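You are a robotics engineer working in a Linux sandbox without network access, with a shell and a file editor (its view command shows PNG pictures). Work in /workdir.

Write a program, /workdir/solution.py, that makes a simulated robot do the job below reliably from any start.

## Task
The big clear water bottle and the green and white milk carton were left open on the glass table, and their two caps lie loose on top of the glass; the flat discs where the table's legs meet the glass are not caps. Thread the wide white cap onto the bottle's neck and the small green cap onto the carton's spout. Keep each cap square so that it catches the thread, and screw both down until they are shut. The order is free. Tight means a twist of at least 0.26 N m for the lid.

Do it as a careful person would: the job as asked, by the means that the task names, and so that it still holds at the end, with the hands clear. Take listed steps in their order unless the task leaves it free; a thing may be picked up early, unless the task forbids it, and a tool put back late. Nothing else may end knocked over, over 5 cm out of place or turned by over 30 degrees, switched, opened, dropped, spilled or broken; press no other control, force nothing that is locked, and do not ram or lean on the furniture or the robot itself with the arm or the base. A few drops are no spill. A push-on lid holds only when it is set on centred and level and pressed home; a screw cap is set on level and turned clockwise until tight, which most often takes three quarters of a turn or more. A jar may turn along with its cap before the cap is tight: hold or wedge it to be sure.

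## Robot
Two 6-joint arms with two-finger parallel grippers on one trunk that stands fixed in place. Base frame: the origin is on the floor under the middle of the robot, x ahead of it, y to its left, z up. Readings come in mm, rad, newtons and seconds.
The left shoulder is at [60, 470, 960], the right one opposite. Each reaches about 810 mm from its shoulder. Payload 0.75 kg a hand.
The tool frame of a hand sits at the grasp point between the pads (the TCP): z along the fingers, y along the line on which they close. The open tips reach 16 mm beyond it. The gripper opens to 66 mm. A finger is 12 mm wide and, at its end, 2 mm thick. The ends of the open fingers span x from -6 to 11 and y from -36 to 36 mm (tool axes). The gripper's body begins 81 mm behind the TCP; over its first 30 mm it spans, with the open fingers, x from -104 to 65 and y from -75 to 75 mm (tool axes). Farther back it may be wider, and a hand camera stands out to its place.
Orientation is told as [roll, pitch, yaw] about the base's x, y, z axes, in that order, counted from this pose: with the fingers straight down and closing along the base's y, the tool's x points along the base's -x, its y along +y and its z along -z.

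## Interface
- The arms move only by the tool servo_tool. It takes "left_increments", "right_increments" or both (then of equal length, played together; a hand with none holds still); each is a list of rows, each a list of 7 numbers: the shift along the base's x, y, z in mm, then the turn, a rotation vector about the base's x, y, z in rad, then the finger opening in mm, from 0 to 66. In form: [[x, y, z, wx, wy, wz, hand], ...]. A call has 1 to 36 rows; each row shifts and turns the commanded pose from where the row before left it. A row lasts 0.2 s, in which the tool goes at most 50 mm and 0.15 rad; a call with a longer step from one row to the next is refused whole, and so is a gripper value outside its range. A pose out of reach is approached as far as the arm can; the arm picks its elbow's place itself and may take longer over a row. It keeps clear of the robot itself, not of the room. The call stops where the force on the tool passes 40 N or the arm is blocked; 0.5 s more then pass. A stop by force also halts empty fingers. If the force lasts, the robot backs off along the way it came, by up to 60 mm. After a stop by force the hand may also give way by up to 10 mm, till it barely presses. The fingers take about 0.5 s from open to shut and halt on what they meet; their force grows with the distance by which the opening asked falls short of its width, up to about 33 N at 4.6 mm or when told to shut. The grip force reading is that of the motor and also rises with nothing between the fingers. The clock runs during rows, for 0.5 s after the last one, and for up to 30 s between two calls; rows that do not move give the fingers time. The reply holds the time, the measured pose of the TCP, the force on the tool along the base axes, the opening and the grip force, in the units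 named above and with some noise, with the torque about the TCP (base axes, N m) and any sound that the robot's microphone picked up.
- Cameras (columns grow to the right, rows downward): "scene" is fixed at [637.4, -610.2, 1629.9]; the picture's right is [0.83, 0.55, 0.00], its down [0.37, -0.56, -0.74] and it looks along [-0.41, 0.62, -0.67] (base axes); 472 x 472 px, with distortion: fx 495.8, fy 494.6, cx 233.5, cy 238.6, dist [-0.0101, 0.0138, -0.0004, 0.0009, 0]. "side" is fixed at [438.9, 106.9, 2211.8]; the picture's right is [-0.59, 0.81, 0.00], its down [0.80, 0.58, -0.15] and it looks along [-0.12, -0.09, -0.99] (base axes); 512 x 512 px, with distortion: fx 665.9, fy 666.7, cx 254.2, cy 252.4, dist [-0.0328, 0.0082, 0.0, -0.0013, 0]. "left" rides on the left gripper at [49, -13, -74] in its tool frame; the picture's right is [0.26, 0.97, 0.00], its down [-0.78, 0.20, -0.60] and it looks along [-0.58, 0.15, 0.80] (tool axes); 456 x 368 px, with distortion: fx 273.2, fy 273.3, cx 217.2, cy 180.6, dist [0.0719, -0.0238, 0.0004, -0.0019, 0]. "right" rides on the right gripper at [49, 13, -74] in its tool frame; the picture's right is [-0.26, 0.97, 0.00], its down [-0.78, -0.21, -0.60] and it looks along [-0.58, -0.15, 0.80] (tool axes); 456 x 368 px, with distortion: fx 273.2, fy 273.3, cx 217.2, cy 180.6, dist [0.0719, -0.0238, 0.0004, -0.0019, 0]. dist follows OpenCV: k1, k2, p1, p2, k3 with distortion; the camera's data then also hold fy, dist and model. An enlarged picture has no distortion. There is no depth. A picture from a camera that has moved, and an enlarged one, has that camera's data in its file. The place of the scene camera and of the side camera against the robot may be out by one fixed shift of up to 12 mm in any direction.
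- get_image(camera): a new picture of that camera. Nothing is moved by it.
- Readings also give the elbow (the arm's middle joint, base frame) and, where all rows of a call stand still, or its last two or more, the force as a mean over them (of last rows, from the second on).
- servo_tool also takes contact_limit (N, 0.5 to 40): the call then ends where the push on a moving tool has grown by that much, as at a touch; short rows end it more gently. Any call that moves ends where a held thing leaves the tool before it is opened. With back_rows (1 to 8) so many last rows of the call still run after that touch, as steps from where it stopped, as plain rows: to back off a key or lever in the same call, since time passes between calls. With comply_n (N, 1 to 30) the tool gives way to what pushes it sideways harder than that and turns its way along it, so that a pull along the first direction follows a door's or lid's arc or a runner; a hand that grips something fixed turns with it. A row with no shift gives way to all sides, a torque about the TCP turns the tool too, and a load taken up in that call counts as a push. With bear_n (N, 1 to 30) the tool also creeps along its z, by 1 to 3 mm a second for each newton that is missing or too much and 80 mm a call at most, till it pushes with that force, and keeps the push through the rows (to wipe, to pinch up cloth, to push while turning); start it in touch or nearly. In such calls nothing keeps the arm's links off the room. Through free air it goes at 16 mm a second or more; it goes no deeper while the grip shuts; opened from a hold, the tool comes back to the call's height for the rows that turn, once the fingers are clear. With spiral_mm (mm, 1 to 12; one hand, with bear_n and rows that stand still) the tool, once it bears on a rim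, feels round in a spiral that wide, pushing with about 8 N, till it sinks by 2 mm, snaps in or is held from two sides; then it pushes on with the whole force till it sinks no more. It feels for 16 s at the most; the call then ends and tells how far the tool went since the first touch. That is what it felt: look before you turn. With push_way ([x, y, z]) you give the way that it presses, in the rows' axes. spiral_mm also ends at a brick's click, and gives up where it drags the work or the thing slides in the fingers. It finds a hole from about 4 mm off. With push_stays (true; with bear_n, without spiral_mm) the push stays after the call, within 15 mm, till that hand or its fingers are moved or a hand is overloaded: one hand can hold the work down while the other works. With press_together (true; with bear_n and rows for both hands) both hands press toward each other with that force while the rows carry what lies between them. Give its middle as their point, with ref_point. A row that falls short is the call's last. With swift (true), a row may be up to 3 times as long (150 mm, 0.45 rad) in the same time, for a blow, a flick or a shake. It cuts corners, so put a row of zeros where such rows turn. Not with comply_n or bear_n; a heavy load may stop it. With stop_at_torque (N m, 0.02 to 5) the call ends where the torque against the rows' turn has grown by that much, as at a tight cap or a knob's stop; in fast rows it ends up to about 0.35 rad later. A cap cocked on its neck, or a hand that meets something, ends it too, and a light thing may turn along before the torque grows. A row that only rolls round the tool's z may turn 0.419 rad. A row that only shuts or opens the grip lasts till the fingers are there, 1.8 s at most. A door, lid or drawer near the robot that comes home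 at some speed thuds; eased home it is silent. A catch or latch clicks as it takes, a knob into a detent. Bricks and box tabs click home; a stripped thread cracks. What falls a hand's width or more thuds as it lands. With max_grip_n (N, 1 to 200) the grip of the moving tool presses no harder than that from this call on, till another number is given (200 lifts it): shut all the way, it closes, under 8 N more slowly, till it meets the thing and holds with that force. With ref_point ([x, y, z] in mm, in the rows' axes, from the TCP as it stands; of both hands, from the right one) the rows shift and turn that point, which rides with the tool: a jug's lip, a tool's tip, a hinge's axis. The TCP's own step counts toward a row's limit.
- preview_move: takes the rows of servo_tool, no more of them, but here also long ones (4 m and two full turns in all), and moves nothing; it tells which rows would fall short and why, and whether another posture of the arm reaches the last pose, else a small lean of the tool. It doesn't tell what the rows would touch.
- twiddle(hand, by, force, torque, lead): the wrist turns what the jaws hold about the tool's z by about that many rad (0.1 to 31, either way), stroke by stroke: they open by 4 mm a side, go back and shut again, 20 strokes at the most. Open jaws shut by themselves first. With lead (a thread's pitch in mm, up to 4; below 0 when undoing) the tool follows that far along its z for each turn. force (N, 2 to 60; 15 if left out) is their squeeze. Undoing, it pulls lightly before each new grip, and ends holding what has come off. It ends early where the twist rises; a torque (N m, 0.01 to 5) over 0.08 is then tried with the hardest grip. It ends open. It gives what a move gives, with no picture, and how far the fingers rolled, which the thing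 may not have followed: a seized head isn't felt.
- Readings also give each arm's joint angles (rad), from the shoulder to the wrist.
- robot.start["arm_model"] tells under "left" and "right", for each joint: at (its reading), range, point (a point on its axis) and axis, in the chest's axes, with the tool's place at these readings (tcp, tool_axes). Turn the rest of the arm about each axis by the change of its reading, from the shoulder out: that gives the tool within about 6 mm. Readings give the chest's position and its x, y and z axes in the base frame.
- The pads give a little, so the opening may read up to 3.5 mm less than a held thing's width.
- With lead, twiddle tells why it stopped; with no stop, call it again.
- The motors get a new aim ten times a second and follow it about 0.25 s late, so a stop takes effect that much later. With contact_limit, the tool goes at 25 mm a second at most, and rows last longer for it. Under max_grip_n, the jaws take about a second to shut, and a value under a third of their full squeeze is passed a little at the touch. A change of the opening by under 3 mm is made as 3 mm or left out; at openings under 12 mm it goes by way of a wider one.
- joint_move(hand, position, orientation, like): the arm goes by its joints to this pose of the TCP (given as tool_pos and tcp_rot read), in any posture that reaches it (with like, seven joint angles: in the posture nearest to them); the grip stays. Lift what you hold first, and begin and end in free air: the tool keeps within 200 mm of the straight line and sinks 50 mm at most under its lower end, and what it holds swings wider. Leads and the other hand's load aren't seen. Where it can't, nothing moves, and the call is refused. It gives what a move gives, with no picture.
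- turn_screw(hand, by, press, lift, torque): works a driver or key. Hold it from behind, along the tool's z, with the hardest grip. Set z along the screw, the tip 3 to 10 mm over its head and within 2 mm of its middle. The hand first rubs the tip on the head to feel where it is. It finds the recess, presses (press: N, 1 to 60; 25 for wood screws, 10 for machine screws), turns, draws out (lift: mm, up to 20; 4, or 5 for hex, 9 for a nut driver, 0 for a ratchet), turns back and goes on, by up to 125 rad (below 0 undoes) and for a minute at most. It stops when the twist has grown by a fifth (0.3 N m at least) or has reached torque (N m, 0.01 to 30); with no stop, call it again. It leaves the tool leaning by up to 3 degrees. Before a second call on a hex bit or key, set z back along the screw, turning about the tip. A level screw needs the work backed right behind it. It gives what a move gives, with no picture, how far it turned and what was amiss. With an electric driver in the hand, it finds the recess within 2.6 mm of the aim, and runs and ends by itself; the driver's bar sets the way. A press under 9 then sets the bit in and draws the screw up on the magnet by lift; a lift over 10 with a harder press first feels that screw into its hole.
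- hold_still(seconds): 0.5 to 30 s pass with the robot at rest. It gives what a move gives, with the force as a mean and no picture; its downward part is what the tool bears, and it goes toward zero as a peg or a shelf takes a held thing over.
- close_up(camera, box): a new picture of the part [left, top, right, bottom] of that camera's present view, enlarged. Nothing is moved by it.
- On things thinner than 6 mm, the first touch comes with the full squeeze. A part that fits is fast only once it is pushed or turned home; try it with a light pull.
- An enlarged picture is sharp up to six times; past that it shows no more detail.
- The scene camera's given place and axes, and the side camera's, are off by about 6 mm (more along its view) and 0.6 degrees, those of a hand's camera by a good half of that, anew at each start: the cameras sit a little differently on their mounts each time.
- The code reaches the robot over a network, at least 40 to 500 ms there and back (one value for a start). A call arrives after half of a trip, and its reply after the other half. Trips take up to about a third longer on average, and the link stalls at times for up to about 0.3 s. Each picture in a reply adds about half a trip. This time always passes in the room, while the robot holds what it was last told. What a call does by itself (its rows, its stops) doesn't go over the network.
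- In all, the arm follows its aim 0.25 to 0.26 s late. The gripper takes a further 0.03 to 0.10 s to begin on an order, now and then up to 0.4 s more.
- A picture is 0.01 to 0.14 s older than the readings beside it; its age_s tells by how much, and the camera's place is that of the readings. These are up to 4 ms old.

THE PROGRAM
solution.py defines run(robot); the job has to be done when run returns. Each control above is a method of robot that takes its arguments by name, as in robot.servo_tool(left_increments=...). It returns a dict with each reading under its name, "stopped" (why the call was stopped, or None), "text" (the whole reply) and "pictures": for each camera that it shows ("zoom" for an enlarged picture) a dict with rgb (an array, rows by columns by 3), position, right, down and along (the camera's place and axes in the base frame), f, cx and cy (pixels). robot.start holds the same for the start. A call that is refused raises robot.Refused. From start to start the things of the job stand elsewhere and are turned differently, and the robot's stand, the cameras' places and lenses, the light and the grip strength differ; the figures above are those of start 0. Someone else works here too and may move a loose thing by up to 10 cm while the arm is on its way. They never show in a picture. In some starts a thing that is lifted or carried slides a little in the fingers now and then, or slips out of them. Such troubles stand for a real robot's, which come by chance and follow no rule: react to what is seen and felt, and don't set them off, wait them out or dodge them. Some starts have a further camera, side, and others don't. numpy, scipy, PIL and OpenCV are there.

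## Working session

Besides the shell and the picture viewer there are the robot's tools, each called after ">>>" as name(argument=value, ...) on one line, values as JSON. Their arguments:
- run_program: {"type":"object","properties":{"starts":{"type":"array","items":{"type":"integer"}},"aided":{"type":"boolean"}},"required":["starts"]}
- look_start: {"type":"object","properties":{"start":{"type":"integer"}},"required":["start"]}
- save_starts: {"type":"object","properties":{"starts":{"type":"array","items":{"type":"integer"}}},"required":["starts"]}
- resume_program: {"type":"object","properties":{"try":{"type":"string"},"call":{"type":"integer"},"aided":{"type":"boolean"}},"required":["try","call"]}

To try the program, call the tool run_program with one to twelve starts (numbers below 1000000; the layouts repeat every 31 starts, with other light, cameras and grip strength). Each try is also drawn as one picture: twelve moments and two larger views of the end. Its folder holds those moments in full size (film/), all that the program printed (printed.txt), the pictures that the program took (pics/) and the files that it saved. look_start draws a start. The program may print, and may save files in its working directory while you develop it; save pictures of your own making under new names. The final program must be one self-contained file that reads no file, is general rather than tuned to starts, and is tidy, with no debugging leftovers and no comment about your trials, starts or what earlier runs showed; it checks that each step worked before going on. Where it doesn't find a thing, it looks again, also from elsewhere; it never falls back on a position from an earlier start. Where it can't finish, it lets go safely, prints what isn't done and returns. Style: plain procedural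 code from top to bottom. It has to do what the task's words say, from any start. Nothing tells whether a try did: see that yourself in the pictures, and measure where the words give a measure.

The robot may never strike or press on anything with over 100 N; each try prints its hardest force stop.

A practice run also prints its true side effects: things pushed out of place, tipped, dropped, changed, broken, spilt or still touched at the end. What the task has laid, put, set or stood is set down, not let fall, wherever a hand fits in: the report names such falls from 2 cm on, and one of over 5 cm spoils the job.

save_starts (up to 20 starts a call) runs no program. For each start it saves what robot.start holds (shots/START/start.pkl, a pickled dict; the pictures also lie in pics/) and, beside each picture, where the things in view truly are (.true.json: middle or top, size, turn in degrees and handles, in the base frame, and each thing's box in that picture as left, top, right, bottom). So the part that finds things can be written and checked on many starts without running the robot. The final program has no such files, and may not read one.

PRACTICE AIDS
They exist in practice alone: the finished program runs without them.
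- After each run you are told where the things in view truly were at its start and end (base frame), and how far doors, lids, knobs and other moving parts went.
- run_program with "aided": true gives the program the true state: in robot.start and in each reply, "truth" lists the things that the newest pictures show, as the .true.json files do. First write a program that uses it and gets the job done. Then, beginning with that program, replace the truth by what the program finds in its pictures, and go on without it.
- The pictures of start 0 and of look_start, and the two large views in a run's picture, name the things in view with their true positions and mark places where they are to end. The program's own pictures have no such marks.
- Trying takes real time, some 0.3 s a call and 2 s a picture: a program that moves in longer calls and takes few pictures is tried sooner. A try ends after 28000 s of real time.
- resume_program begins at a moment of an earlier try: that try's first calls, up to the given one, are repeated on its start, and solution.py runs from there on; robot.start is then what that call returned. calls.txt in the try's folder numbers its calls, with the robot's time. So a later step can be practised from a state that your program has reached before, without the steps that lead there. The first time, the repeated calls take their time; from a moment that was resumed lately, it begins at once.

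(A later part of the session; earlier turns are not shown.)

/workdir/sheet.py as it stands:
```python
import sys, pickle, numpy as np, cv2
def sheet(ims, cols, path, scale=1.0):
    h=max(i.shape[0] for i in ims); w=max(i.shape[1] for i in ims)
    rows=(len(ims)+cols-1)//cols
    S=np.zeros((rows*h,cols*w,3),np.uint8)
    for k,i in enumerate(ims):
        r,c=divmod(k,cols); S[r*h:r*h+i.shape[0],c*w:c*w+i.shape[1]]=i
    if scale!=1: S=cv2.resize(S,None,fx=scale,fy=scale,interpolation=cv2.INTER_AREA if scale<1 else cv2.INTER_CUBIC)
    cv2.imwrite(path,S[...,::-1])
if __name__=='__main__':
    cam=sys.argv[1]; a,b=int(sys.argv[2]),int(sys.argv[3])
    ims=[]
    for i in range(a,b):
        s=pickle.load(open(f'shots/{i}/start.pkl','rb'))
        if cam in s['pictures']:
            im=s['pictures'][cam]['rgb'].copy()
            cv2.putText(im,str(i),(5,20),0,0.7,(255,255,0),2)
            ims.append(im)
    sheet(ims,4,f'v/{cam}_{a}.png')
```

View /workdir/v/scene_0.png

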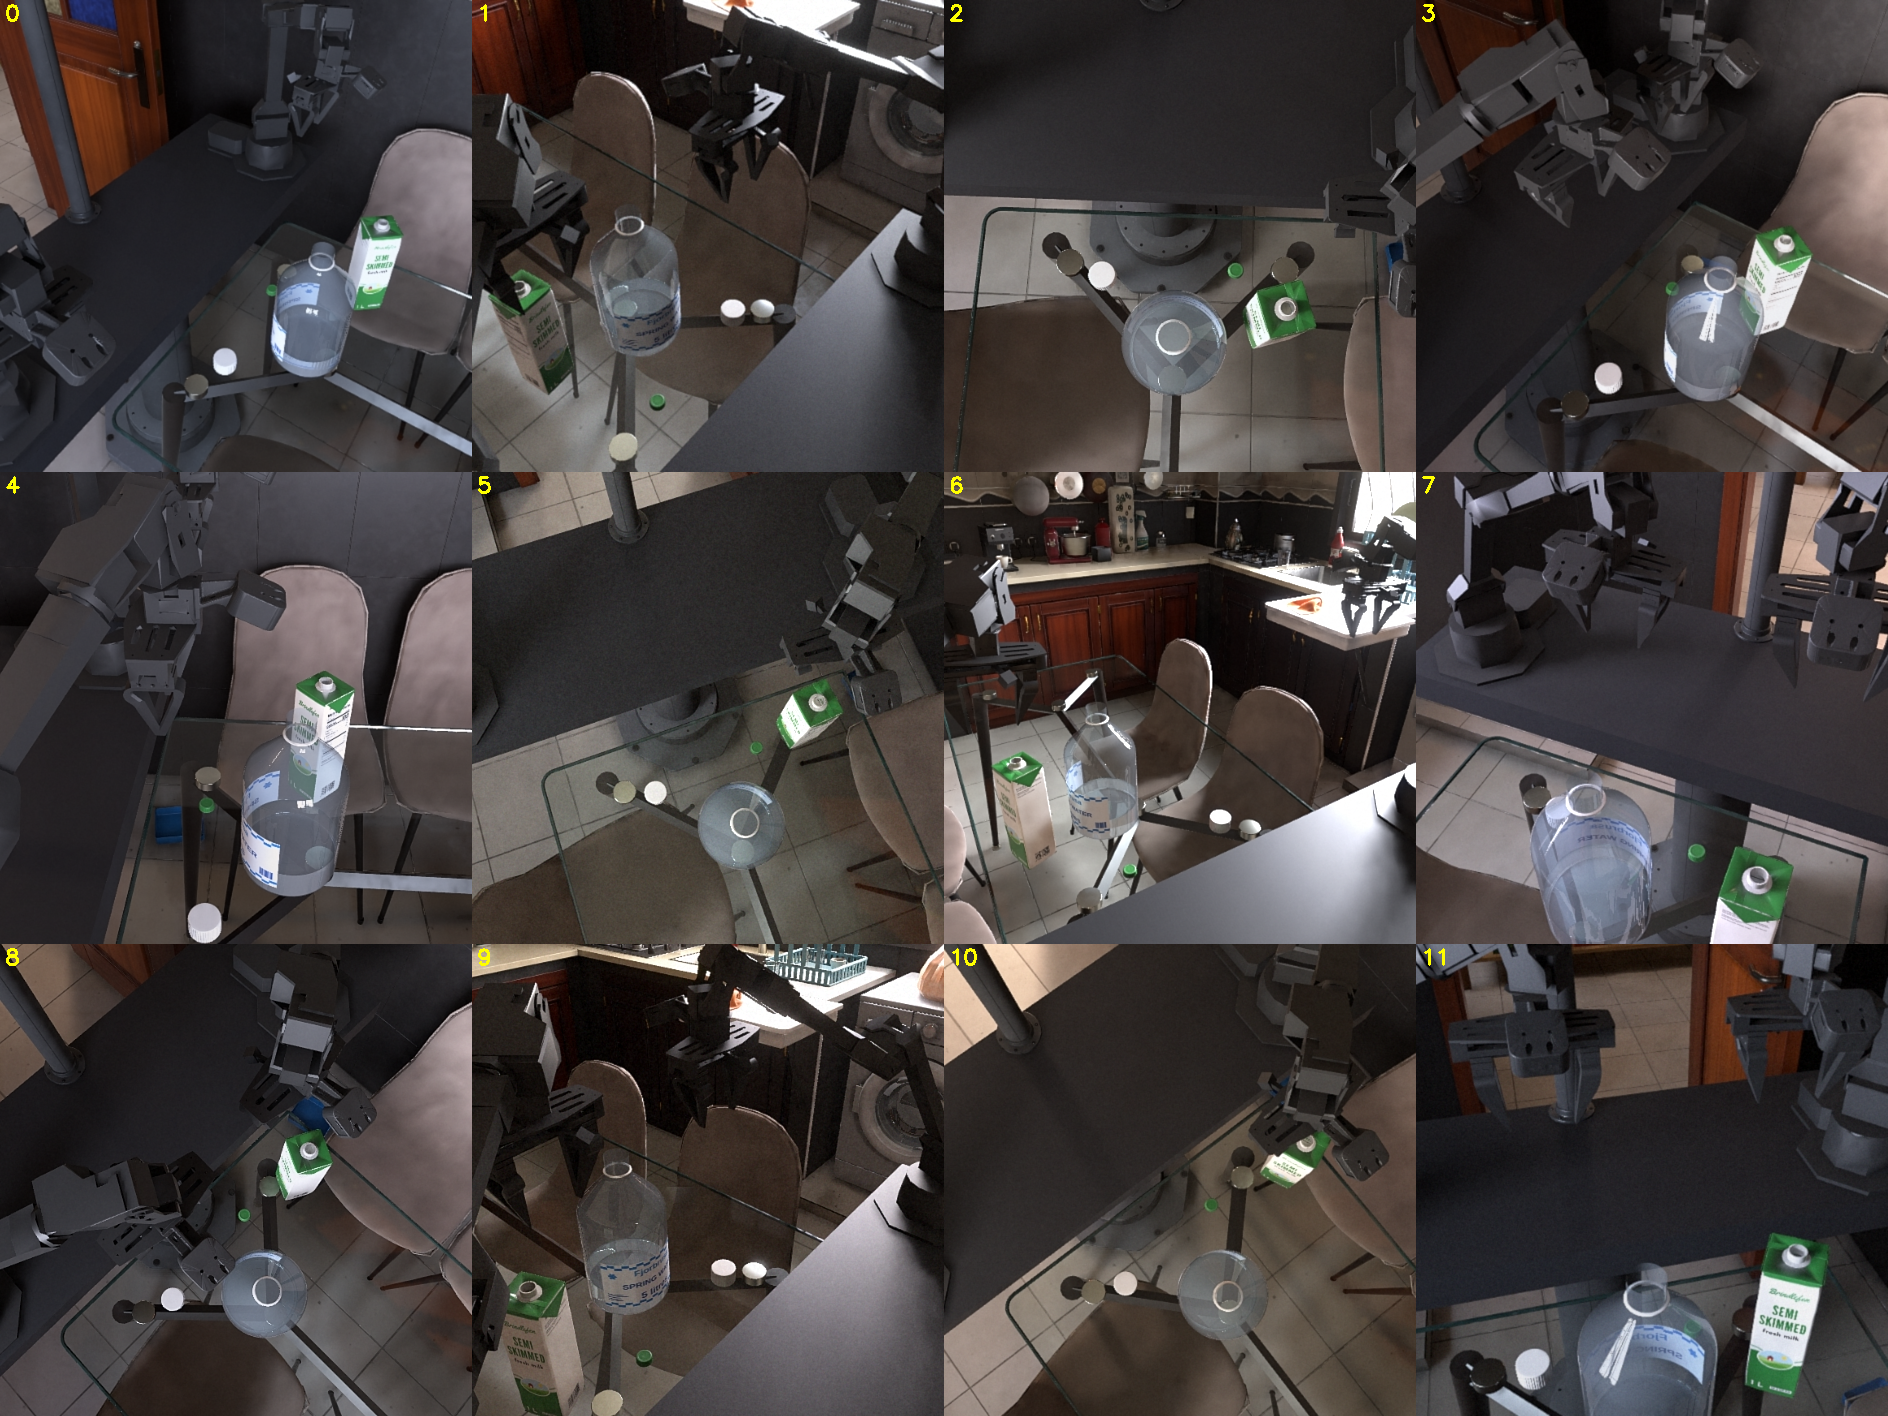

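View /workdir/v/left_0.png

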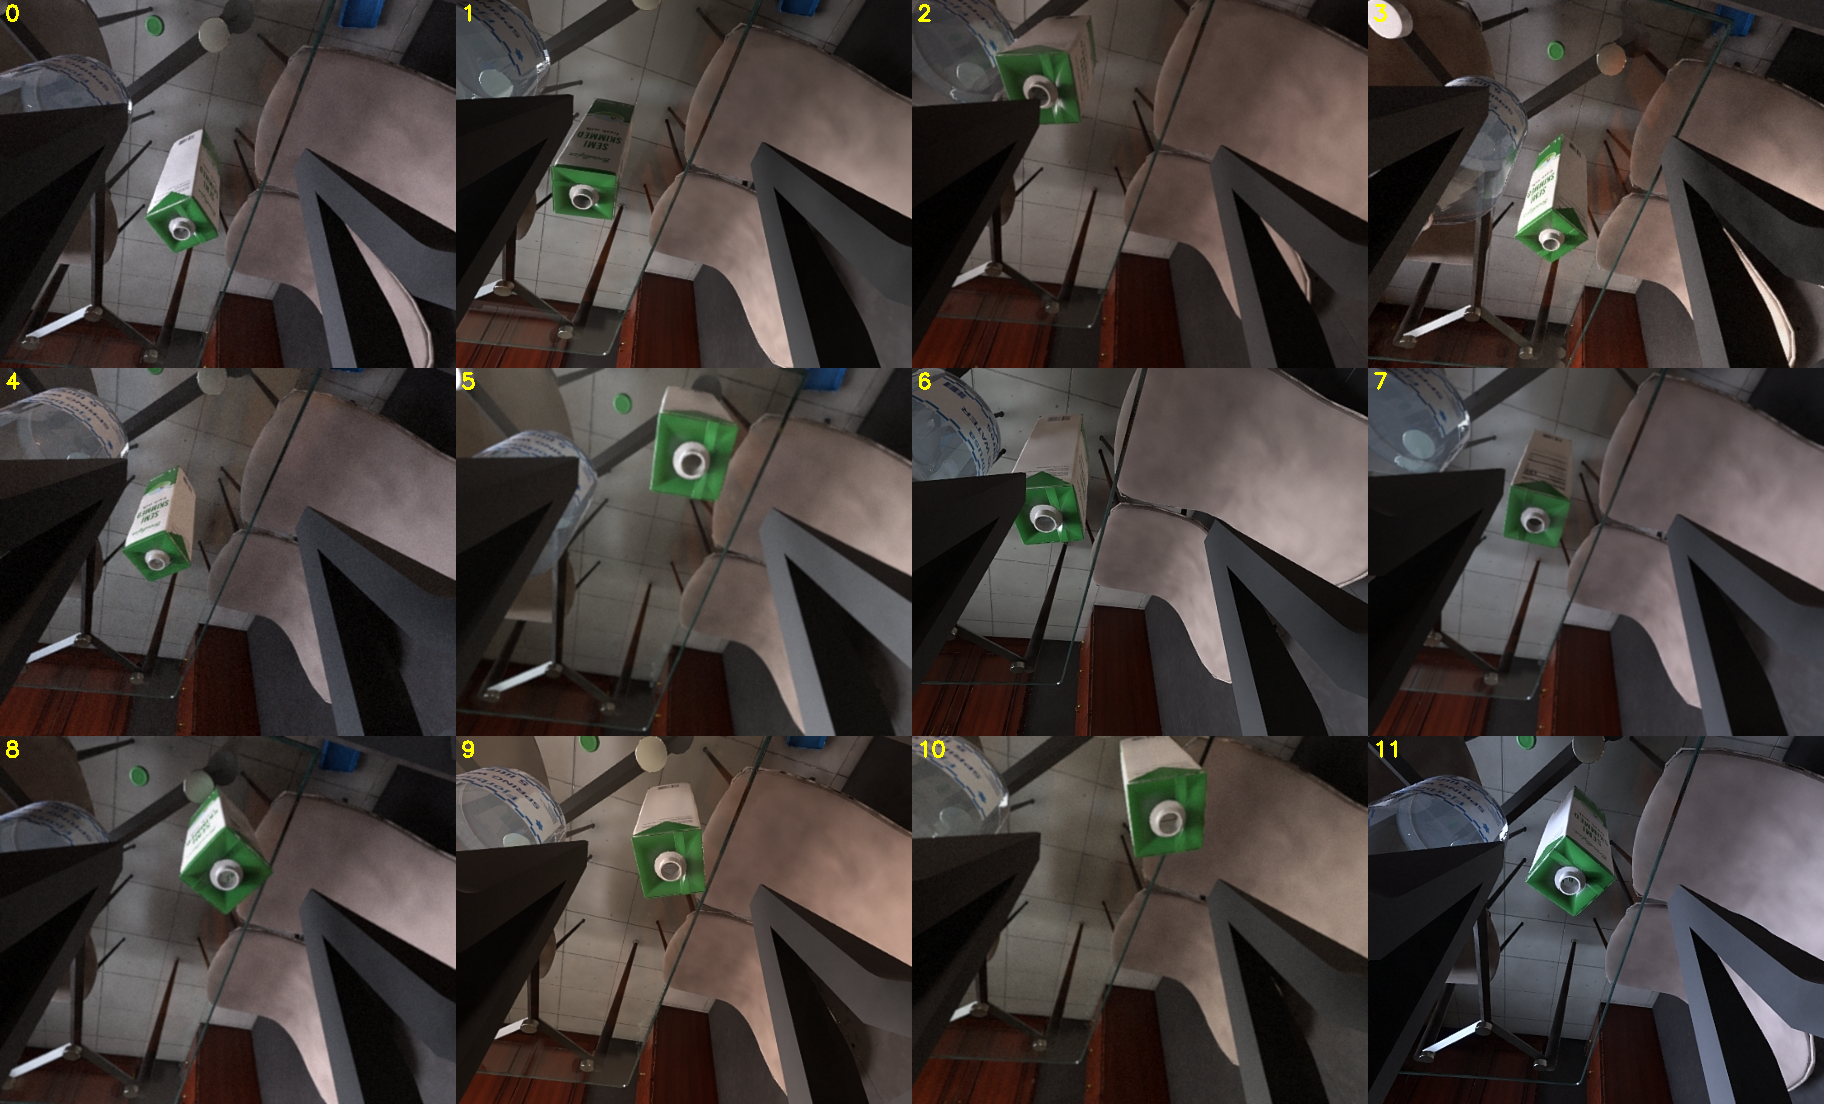

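```bash
cd /workdir; cat > solution.py <<'E'
import numpy as np, pickle, time, os
def run(robot):
    print(os.getcwd(), [a for a in dir(robot) if not a.startswith('_')])
    print(robot.start.keys())
    print(robot.start.get('truth'))
    log=[]
    def show(r):
        print({k:v for k,v in r.items() if k not in('pictures','text')}); print(r['text']); print({k:(v['rgb'].shape) for k,v in r['pictures'].items()})
        log.append(r)
    t=time.time()
    r=robot.servo_tool(left_increments=[[0,0,10,0,0,0,66]]*3); show(r); print('real',time.time()-t)
    t=time.time()
    r=robot.get_image(camera='left'); show(r); print('real',time.time()-t)
    t=time.time()
    r=robot.close_up(camera='left',box=[140,180,240,280]); show(r); print('real',time.time()-t)
    print({k:v for k,v in r['pictures']['zoom'].items() if k!='rgb'})
    r=robot.close_up(camera='side',box=[160,270,260,370]); show(r)
    print({k:v for k,v in r['pictures']['zoom'].items() if k!='rgb'})
    r=robot.close_up(camera='scene',box=[280,220,360,300]); show(r)
    r=robot.close_up(camera='scene',box=[340,200,420,280]); show(r)
    r=robot.close_up(camera='scene',box=[170,330,250,410]); show(r)
    r=robot.close_up(camera='left',box=[0,0,456,368]); show(r)
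    r=robot.preview_move(left_increments=[[100,0,0,0,0,0,66],[0,0,100,0,0,0,66],[0,0,0,0,0,3,66]]); show(r)
    r=robot.hold_still(seconds=0.5); show(r)
    pickle.dump(log,open('log.pkl','wb'))
E
```

```text
(no output)
```

>>> run_program(starts=[0], aided=true)

```text
start 0: the program ran to its end; ended at 3 s after 10 calls; force stops 0; side effects: none; picture: runs/003_start0/film.png
truly, at the start (base frame, mm): big water bottle middle [430.0, 0.0, 894.0], turned -90.0 degrees; milk carton middle [476.0, 197.0, 866.0], turned 40.0 degrees; lid middle [290.0, 100.0, 755.0], turned -90.0 degrees
truly, at the end (base frame, mm): big water bottle middle [430.0, 0.0, 894.0], turned -90.0 degrees; milk carton middle [476.0, 197.0, 866.0], turned 40.0 degrees; lid middle [290.0, 100.0, 755.0], turned -90.0 degrees
 0, 'foot_top_z': [750.0, 1038.0]}, {'name': 'milk carton', 'centre': [476.0, 197.0, 866.0], 'size': [69.0, 69.0, 233.0], 'yaw': 40.0, 'tilt': 0, 'foot_top_z': [750.0, 983.0]}, {'name': 'lid', 'centre': [290.0, 100.0, 755.0], 'size': [27.0, 27.0, 11.0], 'yaw': -90.0, 'tilt': 0, 'foot_top_z': [750.0, 761.0]}]}
left hand would fall short: row 2, 3 (row 2: joint 5 at its end (1 is at the shoulder); short by 100.0 mm and 0.0 rad; no clear posture reaches the last pose from here)
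{}
{'stopped': None, 'time_s': 3.1, 'left_tool_pos': [293.8, 199.0, 1176.5], 'left_tcp_rot': [0.002, 0.002, 0.0], 'left_force': [-10.5, 11.5, -13.8], 'left_mean force': [-10.7, 12.03, -14.96], 'left_moment': [-0.23, -0.32, 0.06], 'left_width': 65.9, 'left_grasp_force': 0.1, 'left_joint angles': [0.859, 0.086, 0.0, 1.065, 0.002, 1.995, 0.859], 'left_elbow': [115.1, 406.0, 1254.1], 'right_tool_pos': [300.4, -470.3, 1158.5], 'right_tcp_rot': [0.0, 0.005, 0.0], 'right_force': [0.5, -0.5, 0.0], 'right_mean force': [0.77, 0.15, 1.17], 'right_moment': [0.11, 0.06, 0.02], 'right_width': 65.9, 'right_grasp_force': 0.1, 'right_joint angles': [-0.002, -0.337, 0.0, 1.583, 0.0, 1.901, -0.002], 'right_elbow': [17.1, -470.1, 1262.9], 'chest position': [-0.0, 0.3, 959.9], 'chest axes': [[1.0, 0.0, 0.0], [0.0, 1.0, 0.0], [0.0, 0.0, 1.0]], 'truth': [{'name': 'big water bottle', 'centre': [430.0, 0.0, 894.0], 'size': [149.0, 149.0, 288.0], 'yaw': -90.0, 'tilt': 0, 'foot_top_z': [750.0, 1038.0]}, {'name': 'milk carton', 'centre': [476.0, 197.0, 866.0], 'size': [69.0, 69.0, 233.0], 'yaw': 40.0, 'tilt': 0, 'foot_top_z': [750.0, 983.0]}, {'name': 'lid', 'centre': [290.0, 100.0, 755.0], 'size': [27.0, 27.0, 11.0], 'yaw': -90.0, 'tilt': 0, 'foot_top_z': [750.0, 761.0]}]}
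time_s: 3.1
left_tool_pos: [293.8, 199.0, 1176.5]
left_tcp_rot: [0.002, 0.002, 0.0]
left_force: [-10.5, 11.5, -13.8]
left_mean force: [-10.7, 12.03, -14.96]
left_moment: [-0.23, -0.32, 0.06]
left_width: 65.9
left_grasp_force: 0.1
left_joint angles: [0.859, 0.086, 0.0, 1.065, 0.002, 1.995, 0.859]
left_elbow: [115.1, 406.0, 1254.1]
right_tool_pos: [300.4, -470.3, 1158.5]
right_tcp_rot: [0.0, 0.005, 0.0]
right_force: [0.5, -0.5, 0.0]
right_mean force: [0.77, 0.15, 1.17]
right_moment: [0.11, 0.06, 0.02]
right_width: 65.9
right_grasp_force: 0.1
right_joint angles: [-0.002, -0.337, 0.0, 1.583, 0.0, 1.901, -0.002]
right_elbow: [17.1, -470.1, 1262.9]
chest position: [-0.0, 0.3, 959.9]
chest axes: [[1.0, 0.0, 0.0], [0.0, 1.0, 0.0], [0.0, 0.0, 1.0]]
{}
```

```bash
cd /workdir; ls -R runs/003_start0; cat runs/003_start0/calls.txt; cut -c1-420 runs/003_start0/printed.txt | grep -v "^left_\|^right_\|^chest" | head -60
```

```text
runs/003_start0:
calls.txt
film
film.png
log.pkl
pics
printed.txt
solution.py

runs/003_start0/film:
00_0s.png
01_0s.png
02_0s.png
03_0s.png
04_0s.png
05_0s.png
06_3s.png
07_3s.png
08_3s.png
09_3s.png
10_3s.png
11_3s.png

runs/003_start0/pics:
000_left.json
000_left.png
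000_right.json
000_right.png
000_scene.json
000_scene.png
000_side.json
000_side.png
002_left.json
002_left.png
003_zoom.json
003_zoom.png
004_zoom.json
004_zoom.png
005_zoom.json
005_zoom.png
006_zoom.json
006_zoom.png
007_zoom.json
007_zoom.png
008_zoom.json
008_zoom.png
1 1.2 s servo_tool
2 1.2 s get_image
3 1.4 s close_up
4 1.5 s close_up
5 1.6 s close_up
6 1.7 s close_up
7 1.8 s close_up
8 1.9 s close_up
9 2.0 s preview_move
10 3.1 s hold_still
/workdir/runs/003_start0 ['Refused', 'start']
dict_keys(['stopped', 'text', 'time_s', 'left_tool_pos', 'left_tcp_rot', 'left_force', 'left_moment', 'left_width', 'left_grasp_force', 'left_joint angles', 'left_elbow', 'right_tool_pos', 'right_tcp_rot', 'right_force', 'right_moment', 'right_width', 'right_grasp_force', 'right_joint angles', 'right_elbow', 'chest position', 'chest axes', 'truth', 'pictures', 'arm_model'])
[{'name': 'big water bottle', 'centre': [430.0, 0.0, 894.0], 'size': [149.0, 149.0, 288.0], 'yaw': -90.0, 'tilt': 0, 'foot_top_z': [750.0, 1038.0]}, {'name': 'milk carton', 'centre': [476.0, 197.0, 866.0], 'size': [69.0, 69.0, 233.0], 'yaw': 40.0, 'tilt': 0, 'foot_top_z': [750.0, 983.0]}, {'name': 'lid', 'centre': [290.0, 100.0, 755.0], 'size': [27.0, 27.0, 11.0], 'yaw': -90.0, 'tilt': 0, 'foot_top_z': [750.0, 761.0]
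{'stopped': None, 'time_s': 1.2, 'left_tool_pos': [293.4, 199.6, 1175.6], 'left_tcp_rot': [0.002, 0.002, 0.0], 'left_force': [-10.8, 11.5, -16.0], 'left_moment': [-0.23, -0.34, 0.06], 'left_width': 65.9, 'left_grasp_force': 0.0, 'left_joint angles': [0.859, 0.08, 0.0, 1.075, 0.002, 1.99, 0.859], 'left_elbow': [113.9, 407.0, 1254.0], 'right_tool_pos': [300.4, -470.3, 1158.5], 'right_tcp_rot': [0.0, 0.005, 0.0], 'right
time_s: 1.2
left joints allow a turn about the tool's z of: [3.84, -2.094]
{}
real 3.0911178588867188
{'stopped': None, 'taken': '', 'truth': [{'name': 'big water bottle', 'centre': [430.0, 0.0, 894.0], 'size': [149.0, 149.0, 288.0], 'yaw': -90.0, 'tilt': 0, 'foot_top_z': [750.0, 1038.0]}, {'name': 'milk carton', 'centre': [476.0, 197.0, 866.0], 'size': [69.0, 69.0, 233.0], 'yaw': 40.0, 'tilt': 0, 'foot_top_z': [750.0, 983.0]}, {'name': 'lid', 'centre': [290.0, 100.0, 755.0], 'size': [27.0, 27.0, 11.0], 'yaw': -90.0,
taken
{'left': (368, 456, 3)}
real 1.3364689350128174
{'stopped': None, '3.76 times; it has an f, cx and cy of its own': '', 'truth': [{'name': 'big water bottle', 'centre': [430.0, 0.0, 894.0], 'size': [149.0, 149.0, 288.0], 'yaw': -90.0, 'tilt': 0, 'foot_top_z': [750.0, 1038.0]}, {'name': 'milk carton', 'centre': [476.0, 197.0, 866.0], 'size': [69.0, 69.0, 233.0], 'yaw': 40.0, 'tilt': 0, 'foot_top_z': [750.0, 983.0]}, {'name': 'lid', 'centre': [290.0, 100.0, 755.0], '
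3.76 times; it has an f, cx and cy of its own
{'zoom': (373, 456, 3)}
real 1.3214125633239746
{'position': array([ 244.7,  187.1, 1249. ]), 'right': array([-0.256 ,  0.9667,  0.0042]), 'down': array([0.7771, 0.2033, 0.5956]), 'along': array([ 0.5749,  0.1557, -0.8033]), 'f': 1027.9, 'cx': 329.3, 'cy': 2.1, 'age_s': 0.121}
{'stopped': None, '5.11 times; it has an f, cx and cy of its own': '', 'truth': [{'name': 'big water bottle', 'centre': [430.0, 0.0, 894.0], 'size': [149.0, 149.0, 288.0], 'yaw': -90.0, 'tilt': 0, 'foot_top_z': [750.0, 1038.0]}, {'name': 'milk carton', 'centre': [476.0, 197.0, 866.0], 'size': [69.0, 69.0, 233.0], 'yaw': 40.0, 'tilt': 0, 'foot_top_z': [750.0, 983.0]}, {'name': 'lid', 'centre': [290.0, 100.0, 755.0], '
5.11 times; it has an f, cx and cy of its own
{'zoom': (512, 512, 3)}
{'position': array([ 438.9,  106.9, 2211.8]), 'right': array([-0.5904,  0.8071,  0.    ]), 'down': array([ 0.7985,  0.5841, -0.1453]), 'along': array([-0.1173, -0.0858, -0.9894]), 'f': 3404.6, 'cx': 481.9, 'cy': -89.8, 'age_s': 0.124}
{'stopped': None, '5.88 times; it has an f, cx and cy of its own': '', 'truth': [{'name': 'big water bottle', 'centre': [430.0, 0.0, 894.0], 'size': [149.0, 149.0, 288.0], 'yaw': -90.0, 'tilt': 0, 'foot_top_z': [750.0, 1038.0]}, {'name': 'milk carton', 'centre': [476.0, 197.0, 866.0], 'size': [69.0, 69.0, 233.0], 'yaw': 40.0, 'tilt': 0, 'foot_top_z': [750.0, 983.0]}, {'name': 'lid', 'centre': [290.0, 100.0, 755.0], '
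5.88 times; it has an f, cx and cy of its own
{'zoom': (472, 472, 3)}
{'stopped': None, '5.88 times; it has an f, cx and cy of its own': '', 'truth': [{'name': 'big water bottle', 'centre': [430.0, 0.0, 894.0], 'size': [149.0, 149.0, 288.0], 'yaw': -90.0, 'tilt': 0, 'foot_top_z': [750.0, 1038.0]}, {'name': 'milk carton', 'centre': [476.0, 197.0, 866.0], 'size': [69.0, 69.0, 233.0], 'yaw': 40.0, 'tilt': 0, 'foot_top_z': [750.0, 983.0]}, {'name': 'lid', 'centre': [290.0, 100.0, 755.0], '
5.88 times; it has an f, cx and cy of its own
{'zoom': (472, 472, 3)}
{'stopped': None, '5.86 times; it has an f, cx and cy of its own': '', 'truth': [{'name': 'big water bottle', 'centre': [430.0, 0.0, 894.0], 'size': [149.0, 149.0, 288.0], 'yaw': -90.0, 'tilt': 0, 'foot_top_z': [750.0, 1038.0]}, {'name': 'milk carton', 'centre': [476.0, 197.0, 866.0], 'size': [69.0, 69.0, 233.0], 'yaw': 40.0, 'tilt': 0, 'foot_top_z': [750.0, 983.0]}, {'name': 'lid', 'centre': [290.0, 100.0, 755.0], '
5.86 times; it has an f, cx and cy of its own
{'zoom': (472, 472, 3)}
{'stopped': None, '1.04 times; it has an f, cx and cy of its own': '', 'truth': [{'name': 'big water bottle', 'centre': [430.0, 0.0, 894.0], 'size': [149.0, 149.0, 288.0], 'yaw': -90.0, 'tilt': 0, 'foot_top_z': [750.0, 1038.0]}, {'name': 'milk carton', 'centre': [476.0, 197.0, 866.0], 'size': [69.0, 69.0, 233.0], 'yaw': 40.0, 'tilt': 0, 'foot_top_z': [750.0, 983.0]}, {'name': 'lid', 'centre': [290.0, 100.0, 755.0], '
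1.04 times; it has an f, cx and cy of its own
{'zoom': (373, 456, 3)}
{'stopped': None, 'left hand would fall short': 'row 2, 3 (row 2: joint 5 at its end (1 is at the shoulder); short by 100.0 mm and 0.0 rad; no clear posture reaches the last pose from here)', 'truth': [{'name': 'big water bottle', 'centre': [430.0, 0.0, 894.0], 'size': [149.0, 149.0, 288.0], 'yaw': -90.0, 'tilt': 0, 'foot_top_z': [750.0, 1038.0]}, {'name': 'milk carton', 'centre': [476.0, 197.0, 866.0], 'size': [69.0
left hand would fall short: row 2, 3 (row 2: joint 5 at its end (1 is at the shoulder); short by 100.0 mm and 0.0 rad; no clear posture reaches the last pose from here)
{}
{'stopped': None, 'time_s': 3.1, 'left_tool_pos': [293.8, 199.0, 1176.5], 'left_tcp_rot': [0.002, 0.002, 0.0], 'left_force': [-10.5, 11.5, -13.8], 'left_mean force': [-10.7, 12.03, -14.96], 'left_moment': [-0.23, -0.32, 0.06], 'left_width': 65.9, 'left_grasp_force': 0.1, 'left_joint angles': [0.859, 0.086, 0.0, 1.065, 0.002, 1.995, 0.859], 'left_elbow': [115.1, 406.0, 1254.1], 'right_tool_pos': [300.4, -470.3, 1158.5
time_s: 3.1
{}
```

```bash
cd /workdir; python3 -c "
from sheet import *
import glob
ims=[cv2.imread(f)[...,::-1] for f in sorted(glob.glob('runs/003_start0/pics/*zoom.png'))]
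sheet(ims,3,'v/a.png')"
```

```text
(no output)
```

View /workdir/v/a.png

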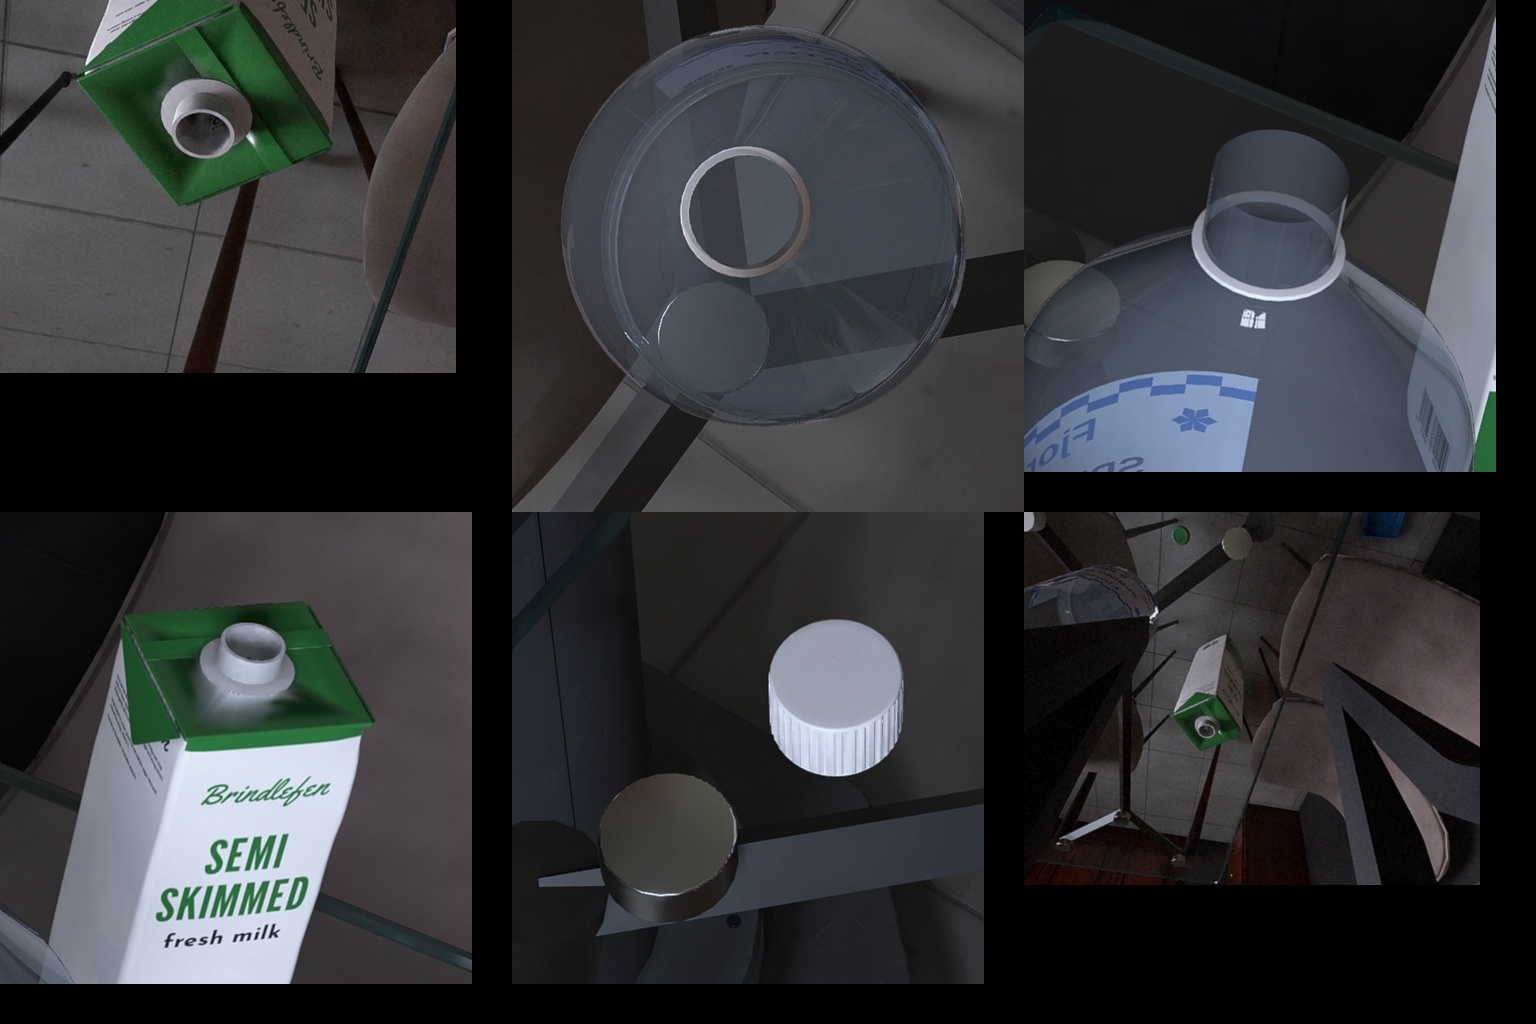

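```bash
cd /workdir; cat > kin.py <<'E'
import numpy as np
from scipy.spatial.transform import Rotation as Rot
J=[0,1,3,4,5,6]
R0=np.diag([-1.,1,-1])
def rv(v): return Rot.from_rotvec(v).as_matrix()
def unrv(R): return Rot.from_matrix(R).as_rotvec()
def rpy(a): return Rot.from_euler('xyz',a).as_matrix()@R0
def unrpy(R): return Rot.from_matrix(R@R0).as_euler('xyz')
def pose(p,R):
    T=np.eye(4); T[:3,:3]=R; T[:3,3]=p; return T
def toolR(az,tilt):
    return rv([0,0,az])@rv([0,-tilt,0])@R0
def axrot(a,t):
    K=np.array([[0,-a[2],a[1]],[a[2],0,-a[0]],[-a[1],a[0],0]])
    return np.eye(3)+np.sin(t)*K+(1-np.cos(t))*K@K
class Arm:
    def __init__(s,start,hand):
        m=start['arm_model'][hand]; c=np.array([0,0,960.])
        s.at=np.array(m['at'])[J]; s.ax=np.array(m['axis'])[J]; s.ax/=np.linalg.norm(s.ax,axis=1)[:,None]
        s.pt=np.array(m['point'])[J]+c; s.rng=np.array(m['range'])[J]
        s.T0=pose(np.array(m['tcp'])+c,Rot.from_matrix(np.array(m['tool_axes']).T).as_matrix())
    def fk(s,q,full=False):
        T=np.eye(4); A=[];P=[]
        for a,p,d in zip(s.ax,s.pt,q-s.at):
            A.append(T[:3,:3]@a); P.append(T[:3,:3]@p+T[:3,3])
            R=axrot(a,d); T=T@pose(p-R@p,R)
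        T=T@s.T0
        return (T,np.array(A),np.array(P)) if full else T
    def jac(s,q):
        T,A,P=s.fk(q,True)
        return T,np.vstack([np.cross(A,T[:3,3]-P).T,A.T])
    def ik(s,T,q,n=60):
        q=np.array(q,float); W=np.array([1,1,1,200,200,200.])
        for i in range(n):
            F,Jm=s.jac(q)
            e=np.r_[T[:3,3]-F[:3,3],unrv(T[:3,:3]@F[:3,:3].T)]*W
            if np.linalg.norm(e)<1e-3: break
            Jm=Jm*W[:,None]
            d=np.linalg.solve(Jm.T@Jm+np.eye(6)*(1+np.linalg.norm(e))*10,Jm.T@e)
            q=np.clip(q+d*min(1,0.4/np.abs(d).max()),s.rng[:,0],s.rng[:,1]); q[2]=max(q[2],0.22)
        return q,np.linalg.norm(e)
E
python3 - <<'E'
from kin import *
import pickle
s=pickle.load(open('shots/3/start.pkl','rb'))
np.set_printoptions(precision=2,suppress=True,linewidth=150)
for hand,b in [('right',(430,0)),('right',(480,0)),('left',(462,80))]:
    a=Arm(s,hand); sh=a.pt[1]
    az0=np.arctan2(b[1]-sh[1],b[0]-sh[0])
    print(hand,b,np.hypot(b[1]-sh[1],b[0]-sh[0]))
    for tilt in (0,20,30,40,50):
        for d in (-75,-60,-45,-30,0):
            q,e=a.ik(pose([*b,1035],toolR(az0+np.radians(d),np.radians(tilt))),[a.at[0],0.5,1,0,1.5,0],200)
            if e<1: print('  ',tilt,d,q)
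# deck edge by triangulation
def ray(p,u,v):
    d=p['right']*(u-p['cx'])/p['f']+p['down']*(v-p['cy'])/p['f']+p['along']; return d/np.linalg.norm(d)
s=pickle.load(open('shots/0/start.pkl','rb'))
for cam,pts in [('scene',[(50,465),(150,355),(250,245),(330,150)]),('side',[(70,85),(200,175),(330,265),(480,365)])]:
    p=s['pictures'][cam]
    for z in (800,833):
        print(cam,z,[ (p['position']+ray(p,*uv)*(z-p['position'][2])/ray(p,*uv)[2])[:2] for uv in pts])
E
```

```text
right (430, 0) 598.1638571495272
   20 -30 [ 0.97  0.79  0.46 -0.19  1.6   0.55]
   20 0 [ 0.9   0.7   0.63  0.    1.46 -0.  ]
   30 -45 [ 1.04  0.69  0.69 -0.41  1.43  0.91]
   30 -30 [ 1.    0.59  0.88 -0.31  1.25  0.65]
   30 0 [ 0.9   0.51  1.01  0.    1.1  -0.  ]
   40 -60 [ 1.11  0.76  0.64 -0.66  1.5   1.21]
   40 -45 [ 1.08  0.59  0.95 -0.59  1.23  1.06]
   40 -30 [ 1.03  0.48  1.13 -0.48  1.01  0.8 ]
   40 0 [ 0.9   0.4   1.26  0.    0.79 -0.  ]
   50 -60 [ 1.15  0.7   0.83 -0.85  1.39  1.36]
   50 -45 [ 1.12  0.53  1.13 -0.82  1.09  1.25]
   50 -30 [ 1.07  0.42  1.31 -0.73  0.82  1.03]
   50 0 [ 0.9   0.32  1.46  0.    0.49 -0.  ]
right (480, 0) 630.3173803727769
   30 -30 [ 0.93  0.81  0.48 -0.3   1.42  0.59]
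   30 0 [ 0.84  0.68  0.71  0.    1.22 -0.  ]
   40 -45 [ 1.01  0.77  0.61 -0.57  1.34  0.96]
   40 -30 [ 0.96  0.62  0.88 -0.45  1.09  0.74]
   40 0 [ 0.84  0.53  1.05  0.    0.87 -0.  ]
   50 -60 [ 1.08  0.97  0.32 -0.82  1.54  1.17]
   50 -45 [ 1.05  0.67  0.88 -0.78  1.15  1.16]
   50 -30 [ 0.99  0.54  1.11 -0.68  0.87  0.96]
   50 0 [ 0.84  0.44  1.28  0.    0.55 -0.  ]
left (462, 80) 560.0928494455183
   20 -60 [ 0.66  0.69  0.64  0.32  1.66 -1.11]
   20 -45 [ 0.68  0.6   0.81  0.27  1.51 -0.87]
   20 -30 [ 0.7   0.54  0.92  0.19  1.4  -0.6 ]
   20 0 [ 0.77  0.49  1.    0.    1.31 -0.  ]
   30 -75 [ 0.59  0.78  0.54  0.53  1.75 -1.37]
   30 -60 [ 0.6   0.6   0.85  0.49  1.5  -1.2 ]
   30 -45 [ 0.63  0.49  1.03  0.43  1.3  -0.98]
   30 -30 [ 0.67  0.42  1.16  0.33  1.15 -0.7 ]
   30 0 [ 0.77  0.36  1.25  0.    1.01 -0.  ]
   40 -75 [ 0.54  0.73  0.69  0.7   1.67 -1.45]
   40 -60 [ 0.55  0.55  1.    0.67  1.39 -1.33]
   40 -45 [ 0.58  0.43  1.21  0.62  1.15 -1.14]
   40 -30 [ 0.63  0.34  1.35  0.51  0.94 -0.87]
   40 0 [ 0.77  0.26  1.46  0.    0.72 -0.  ]
   50 -75 [ 0.49  0.71  0.8   0.87  1.62 -1.54]
   50 -60 [ 0.5   0.53  1.13  0.87  1.32 -1.47]
   50 -45 [ 0.54  0.39  1.35  0.86  1.04 -1.34]
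   50 -30 [ 0.59  0.29  1.51  0.78  0.77 -1.12]
   50 0 [ 0.77  0.2   1.64  0.    0.43 -0.  ]
scene 800 [array([ 187.59, -481.14]), array([ 184.58, -224.93]), array([180.13, 154.67]), array([157.65, 657.4 ])]
scene 833 [array([ 205.48, -486.27]), array([ 202.59, -240.25]), array([198.31, 124.26]), array([176.73, 607.  ])]
side 800 [array([ 209.66, -568.56]), array([ 203.64, -211.58]), array([197.85, 131.27]), array([184.83, 506.01])]
side 833 [array([ 215.02, -552.78]), array([ 209.14, -204.14]), array([203.49, 130.7 ]), array([190.77, 496.68])]
```

```bash
cd /workdir; cat > dev.py <<'E'
import sys; sys.path.insert(0,'/workdir')
from kin import *
import pickle, time
np.set_printoptions(precision=2,suppress=True,linewidth=170)
D=np.radians
class Rig:
    def __init__(s,robot,start=None):
        s.r=robot; s.last=robot.start; s.log=[]
        st=robot.start if 'arm_model' in robot.start else pickle.load(open(f'/workdir/shots/{start}/start.pkl','rb'))
        s.arm={h:Arm(st,h) for h in('left','right')}
        s.cmd={h:s.read(h) for h in s.arm}; s.w={h:66 for h in s.arm}
        s.log.append(('start',None,robot.start))
    def read(s,h): return pose(s.last[h+'_tool_pos'],rpy(s.last[h+'_tcp_rot']))
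    def q(s,h): return np.array(s.last[h+'_joint angles'])[J]
    def truth(s,name,size=None):
        for t in s.last['truth']:
            if t['name']==name and (size is None or abs(max(t['size'])-size)<8): return t
    def rows(s,h,Ts,w,step=30,turn=0.12):
        rows=[];A=s.cmd[h]
        for T in Ts:
            dp=T[:3,3]-A[:3,3]; dr=unrv(T[:3,:3]@A[:3,:3].T)
            n=int(max(1,np.ceil(np.linalg.norm(dp)/step),np.ceil(np.linalg.norm(dr)/turn)))
            rows+=[[*map(float,dp/n),*map(float,dr/n),float(w)]]*n; A=T
        return rows
    def go(s,h,Ts,w=None,step=30,turn=0.12,still=0,tag='',**kw):
        if isinstance(Ts,np.ndarray): Ts=[Ts]
        if w is not None: s.w[h]=w
        rows=s.rows(h,Ts,s.w[h],step,turn)+[[0,0,0,0,0,0,float(s.w[h])]]*still
        for i in range(0,len(rows),36):
            s.last=s.r.servo_tool(**{h+'_increments':rows[i:i+36]},**kw)
            if s.last['stopped']: break
        s.cmd[h]=Ts[-1].copy()
        s.say(h,tag)
        if s.last['stopped']: s.cmd[h]=s.read(h)
        return s.last
    def say(s,h,tag):
        r=s.last; T=s.read(h); C=s.cmd[h]
        extra=[l for l in r['text'].split('\n') if not l.startswith(('left_','right_','chest','time_s')) and 'joints allow' not in l]
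        print(f"{r['time_s']:6.1f} {tag:10s} {h[0]} p",T[:3,3],'err',T[:3,3]-C[:3,3],np.degrees(unrv(T[:3,:3]@C[:3,:3].T)),'F',np.array(r[h+'_force']),'M',np.array(r[h+'_moment']),'w',r[h+'_width'],r[h+'_grasp_force'],r['stopped'] or '',extra or '')
        s.log.append(('move',dict(h=h,tag=tag,cmd=C.copy()),r))
    def pic(s,cam,tag='',box=None):
        r=s.r.get_image(camera=cam) if box is None else s.r.close_up(camera=cam,box=[int(b) for b in box])
        s.log.append(('pic',dict(cam=cam,tag=tag,state=s.last),r)); return list(r['pictures'].values())[0]
    def zoom(s,cam,P,half,tag='',ref=None):
        p=ref if ref is not None else s.r.start['pictures'][cam]
        uv,z=proj(p,np.array(P,float)); r=max(half*p['f']/z,p['rgb'].shape[1]/12); H,W=p['rgb'].shape[:2]; ry=r*H/W
        c=np.clip(uv,[r,ry],[W-r,H-ry])
        return s.pic(cam,tag,[max(0,c[0]-r),max(0,c[1]-ry),min(W,c[0]+r),min(H,c[1]+ry)])
    def save(s): pickle.dump(s.log,open('log.pkl','wb'))
def proj(p,P):
    d=P-p['position']; z=d@p['along']; x=d@p['right']/z; y=d@p['down']/z
    if 'dist' in p:
        k1,k2,p1,p2,k3=p['dist']; r2=x*x+y*y; k=1+k1*r2+k2*r2*r2
        x,y=x*k+2*p1*x*y+p2*(r2+2*x*x), y*k+p1*(r2+2*y*y)+2*p2*x*y
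    return np.stack([p['cx']+p['f']*x,p['cy']+p.get('fy',p['f'])*y],-1),z
E
cat > solution.py <<'E'
import sys; sys.path.insert(0,'/workdir')
from dev import *
def run(robot):
    g=Rig(robot)
    try:
        b=np.array(g.truth('big water bottle')['centre']); c=np.array(g.truth('milk carton')['centre'])
        wc=np.array(g.truth('lid',46)['centre']); gc=np.array(g.truth('lid',27)['centre'])
        g.go('left',pose([300,400,1145],toolR(0,0)))
        for i in range(2): g.go('left',g.cmd['left'],tag='zero')
        for d in [(2,0,0),(2,0,0),(2,0,0),(-2,0,0),(-2,0,0),(-2,0,0),(0,2,0),(0,2,0),(0,-2,0),(0,-2,0),(0,0,-2),(0,0,-2),(0,0,-2),(0,0,2),(0,0,2),(0,0,2)]:
            T=g.cmd['left'].copy(); T[:3,3]+=d; g.go('left',T,tag=str(d))
        az=np.arctan2(b[1]+470,b[0]-60)
        for d in (0,40,-40):
            g.go('right',pose([b[0],b[1],1090],toolR(az+D(d),D(40))),tag='ring')
            g.go('right',g.cmd['right'],tag='zero',still=3)
            p=g.pic('right','ring'); g.zoom('right',[b[0],b[1],1015],50,'ring',p)
        g.pic('scene'); g.pic('side')
        az=D(70)
        g.go('right',[pose([wc[0],wc[1],1090],toolR(az,D(40))),pose([wc[0],wc[1],900],toolR(az,D(40)))],tag='wc')
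        p=g.pic('right','wc')
        g.go('right',pose([wc[0],wc[1],830],toolR(az,D(40))),tag='wc')
        p=g.pic('right','wc'); g.zoom('right',wc,50,'wc',p)
        g.pic('scene')
        az=np.arctan2(c[1]-470,c[0]-60)
        g.go('left',pose([c[0],c[1],1030],toolR(az,D(10))),tag='spout')
        p=g.pic('left','spout'); g.zoom('left',[c[0],c[1],975],50,'spout',p)
        g.go('left',[pose([gc[0],gc[1],1080],toolR(D(-70),D(0))),pose([gc[0],gc[1],820],toolR(D(-70),D(0)))],tag='gc')
        p=g.pic('left','gc'); g.zoom('left',gc,50,'gc',p)
        g.pic('scene')
    finally: g.save()
E
```

```text
(no output)
```

>>> run_program(starts=[3], aided=true)

```text
start 3: the program ran to its end; ended at 45 s after 46 calls; force stops 0; side effects: none; picture: runs/004_start3/film.png
truly, at the start (base frame, mm): big water bottle middle [430.0, 0.0, 894.0], turned -90.0 degrees; milk carton middle [467.0, 146.0, 866.0], turned -35.0 degrees; lid middle [310.0, -130.0, 764.0], turned -90.0 degrees; lid middle [290.0, 100.0, 755.0], turned -90.0 degrees
truly, at the end (base frame, mm): big water bottle middle [430.0, 0.0, 894.0], turned -90.0 degrees; milk carton middle [467.0, 146.0, 866.0], turned -35.0 degrees; lid middle [290.0, 100.0, 755.0], turned -90.0 degrees; lid middle [310.0, -130.0, 764.0], turned -90.0 degrees
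2] w 66.1 0.1  
  11.9 (0, -2, 0) l p [ 303.6  404.1 1146.5] err [3.6 2.1 1.5] [-0.57  0.8   0.12] F [11.  -1.3  5.2] M [ 0.02 -0.44  0.05] w 66.1 0.1  
  12.7 (0, -2, 0) l p [ 303.2  402.5 1146.4] err [3.2 2.5 1.4] [-0.57  0.8   0.12] F [11.5 -2.1  5.1] M [ 0.01 -0.36  0.03] w 66.1 0.0  
  13.6 (0, 0, -2) l p [ 302.4  402.  1145. ] err [2.4 2.  2. ] [-0.52  1.09  0.12] F [11.9 -3.9 11. ] M [0.19 0.3  0.  ] w 66.1 0.0  
  14.4 (0, 0, -2) l p [ 302.1  402.3 1143.1] err [2.1 2.3 2.1] [-0.52  0.97  0.12] F [12.5 -1.6 11.2] M [ 0.22  0.38 -0.02] w 66.1 0.1  
  15.2 (0, 0, -2) l p [ 301.8  402.1 1141. ] err [1.8 2.1 2. ] [-0.63  0.86  0.12] F [12.7 -4.3 11.5] M [0.22 0.42 0.03] w 66.1 0.0  
  16.1 (0, 0, 2)  l p [ 301.8  402.1 1140.4] err [ 1.8  2.1 -0.6] [-0.63  0.86  0.12] F [ 5.4 -0.6 -1.8] M [ 0.01 -0.32  0.02] w 66.1 0.1  
  16.9 (0, 0, 2)  l p [ 301.3  402.3 1141.6] err [ 1.3  2.3 -1.4] [-0.52  0.97  0.12] F [ -1.2  -0.1 -10.1] M [-0.06 -0.44  0.04] w 66.1 0.1  
  17.7 (0, 0, 2)  l p [ 300.8  402.4 1142.8] err [ 0.8  2.4 -2.2] [-0.52  0.97  0.12] F [ -1.6   0.7 -10.5] M [-0.04 -0.44  0.02] w 66.1 0.0  
  20.4 ring       r p [ 427.    -2.6 1096.9] err [-3.  -2.6  6.9] [0.24 0.32 0.45] F [1.6 3.1 7.6] M [-0.27  0.09 -0.02] w 66.1 0.0  
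  21.8 zero       r p [ 427.5   -2.2 1095.2] err [-2.5 -2.2  5.2] [0.43 0.56 0.48] F [-2.6 -1.4  3.3] M [-0.12  0.   -0.01] w 66.1 0.0  
  24.1 ring       r p [ 427.7   -2.9 1089.5] err [-2.3 -2.9 -0.5] [-0.56  1.22  0.45] F [-22.  -18.8 -12.2] M [ 0.05 -0.19 -0.17] w 66.1 0.1  
  25.5 zero       r p [ 427.6   -2.7 1089.7] err [-2.4 -2.7 -0.3] [-0.56  1.31  0.58] F [-20.7 -17.8 -11.8] M [ 0.09 -0.27 -0.18] w 66.1 0.1  
  28.9 ring       r p [ 427.9   -3.3 1089.7] err [-2.1 -3.3 -0.3] [0.28 0.59 0.86] F [-12.3 -24.7 -11.6] M [ 0.23 -0.02  0.14] w 66.1 0.1  
  30.4 zero       r p [ 428.2   -3.2 1090. ] err [-1.8 -3.2  0. ] [0.13 0.45 0.6 ] F [-11.3 -24.9 -11.2] M [ 0.25 -0.04  0.23] w 66.1 0.1  
  35.0 wc         r p [ 306.9 -132.2  909.2] err [-3.1 -2.2  9.2] [0.58 0.44 1.22] F [2.7 0.7 5.5] M [-0.04  0.21  0.24] w 66.1 0.0  
  36.5 wc         r p [ 309.  -131.1  840.3] err [-1.  -1.1 10.3] [0.61 0.2  1.21] F [0.3 3.2 4.4] M [-0.06 -0.04  0.01] w 66.1 0.0  
  39.9 spout      l p [ 462.6  151.8 1028.8] err [-4.4  5.8 -1.2] [-0.25  1.33  0.36] F [-17.2  13.7  -6. ] M [0.17 0.32 0.  ] w 66.1 0.0  
  44.2 gc         l p [287.2 102.1 827.5] err [-2.8  2.1  7.5] [-0.35  0.97 -0.07] F [ 2.  -3.4  5.7] M [0.35 0.21 0.04] w 66.1 0.1
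```

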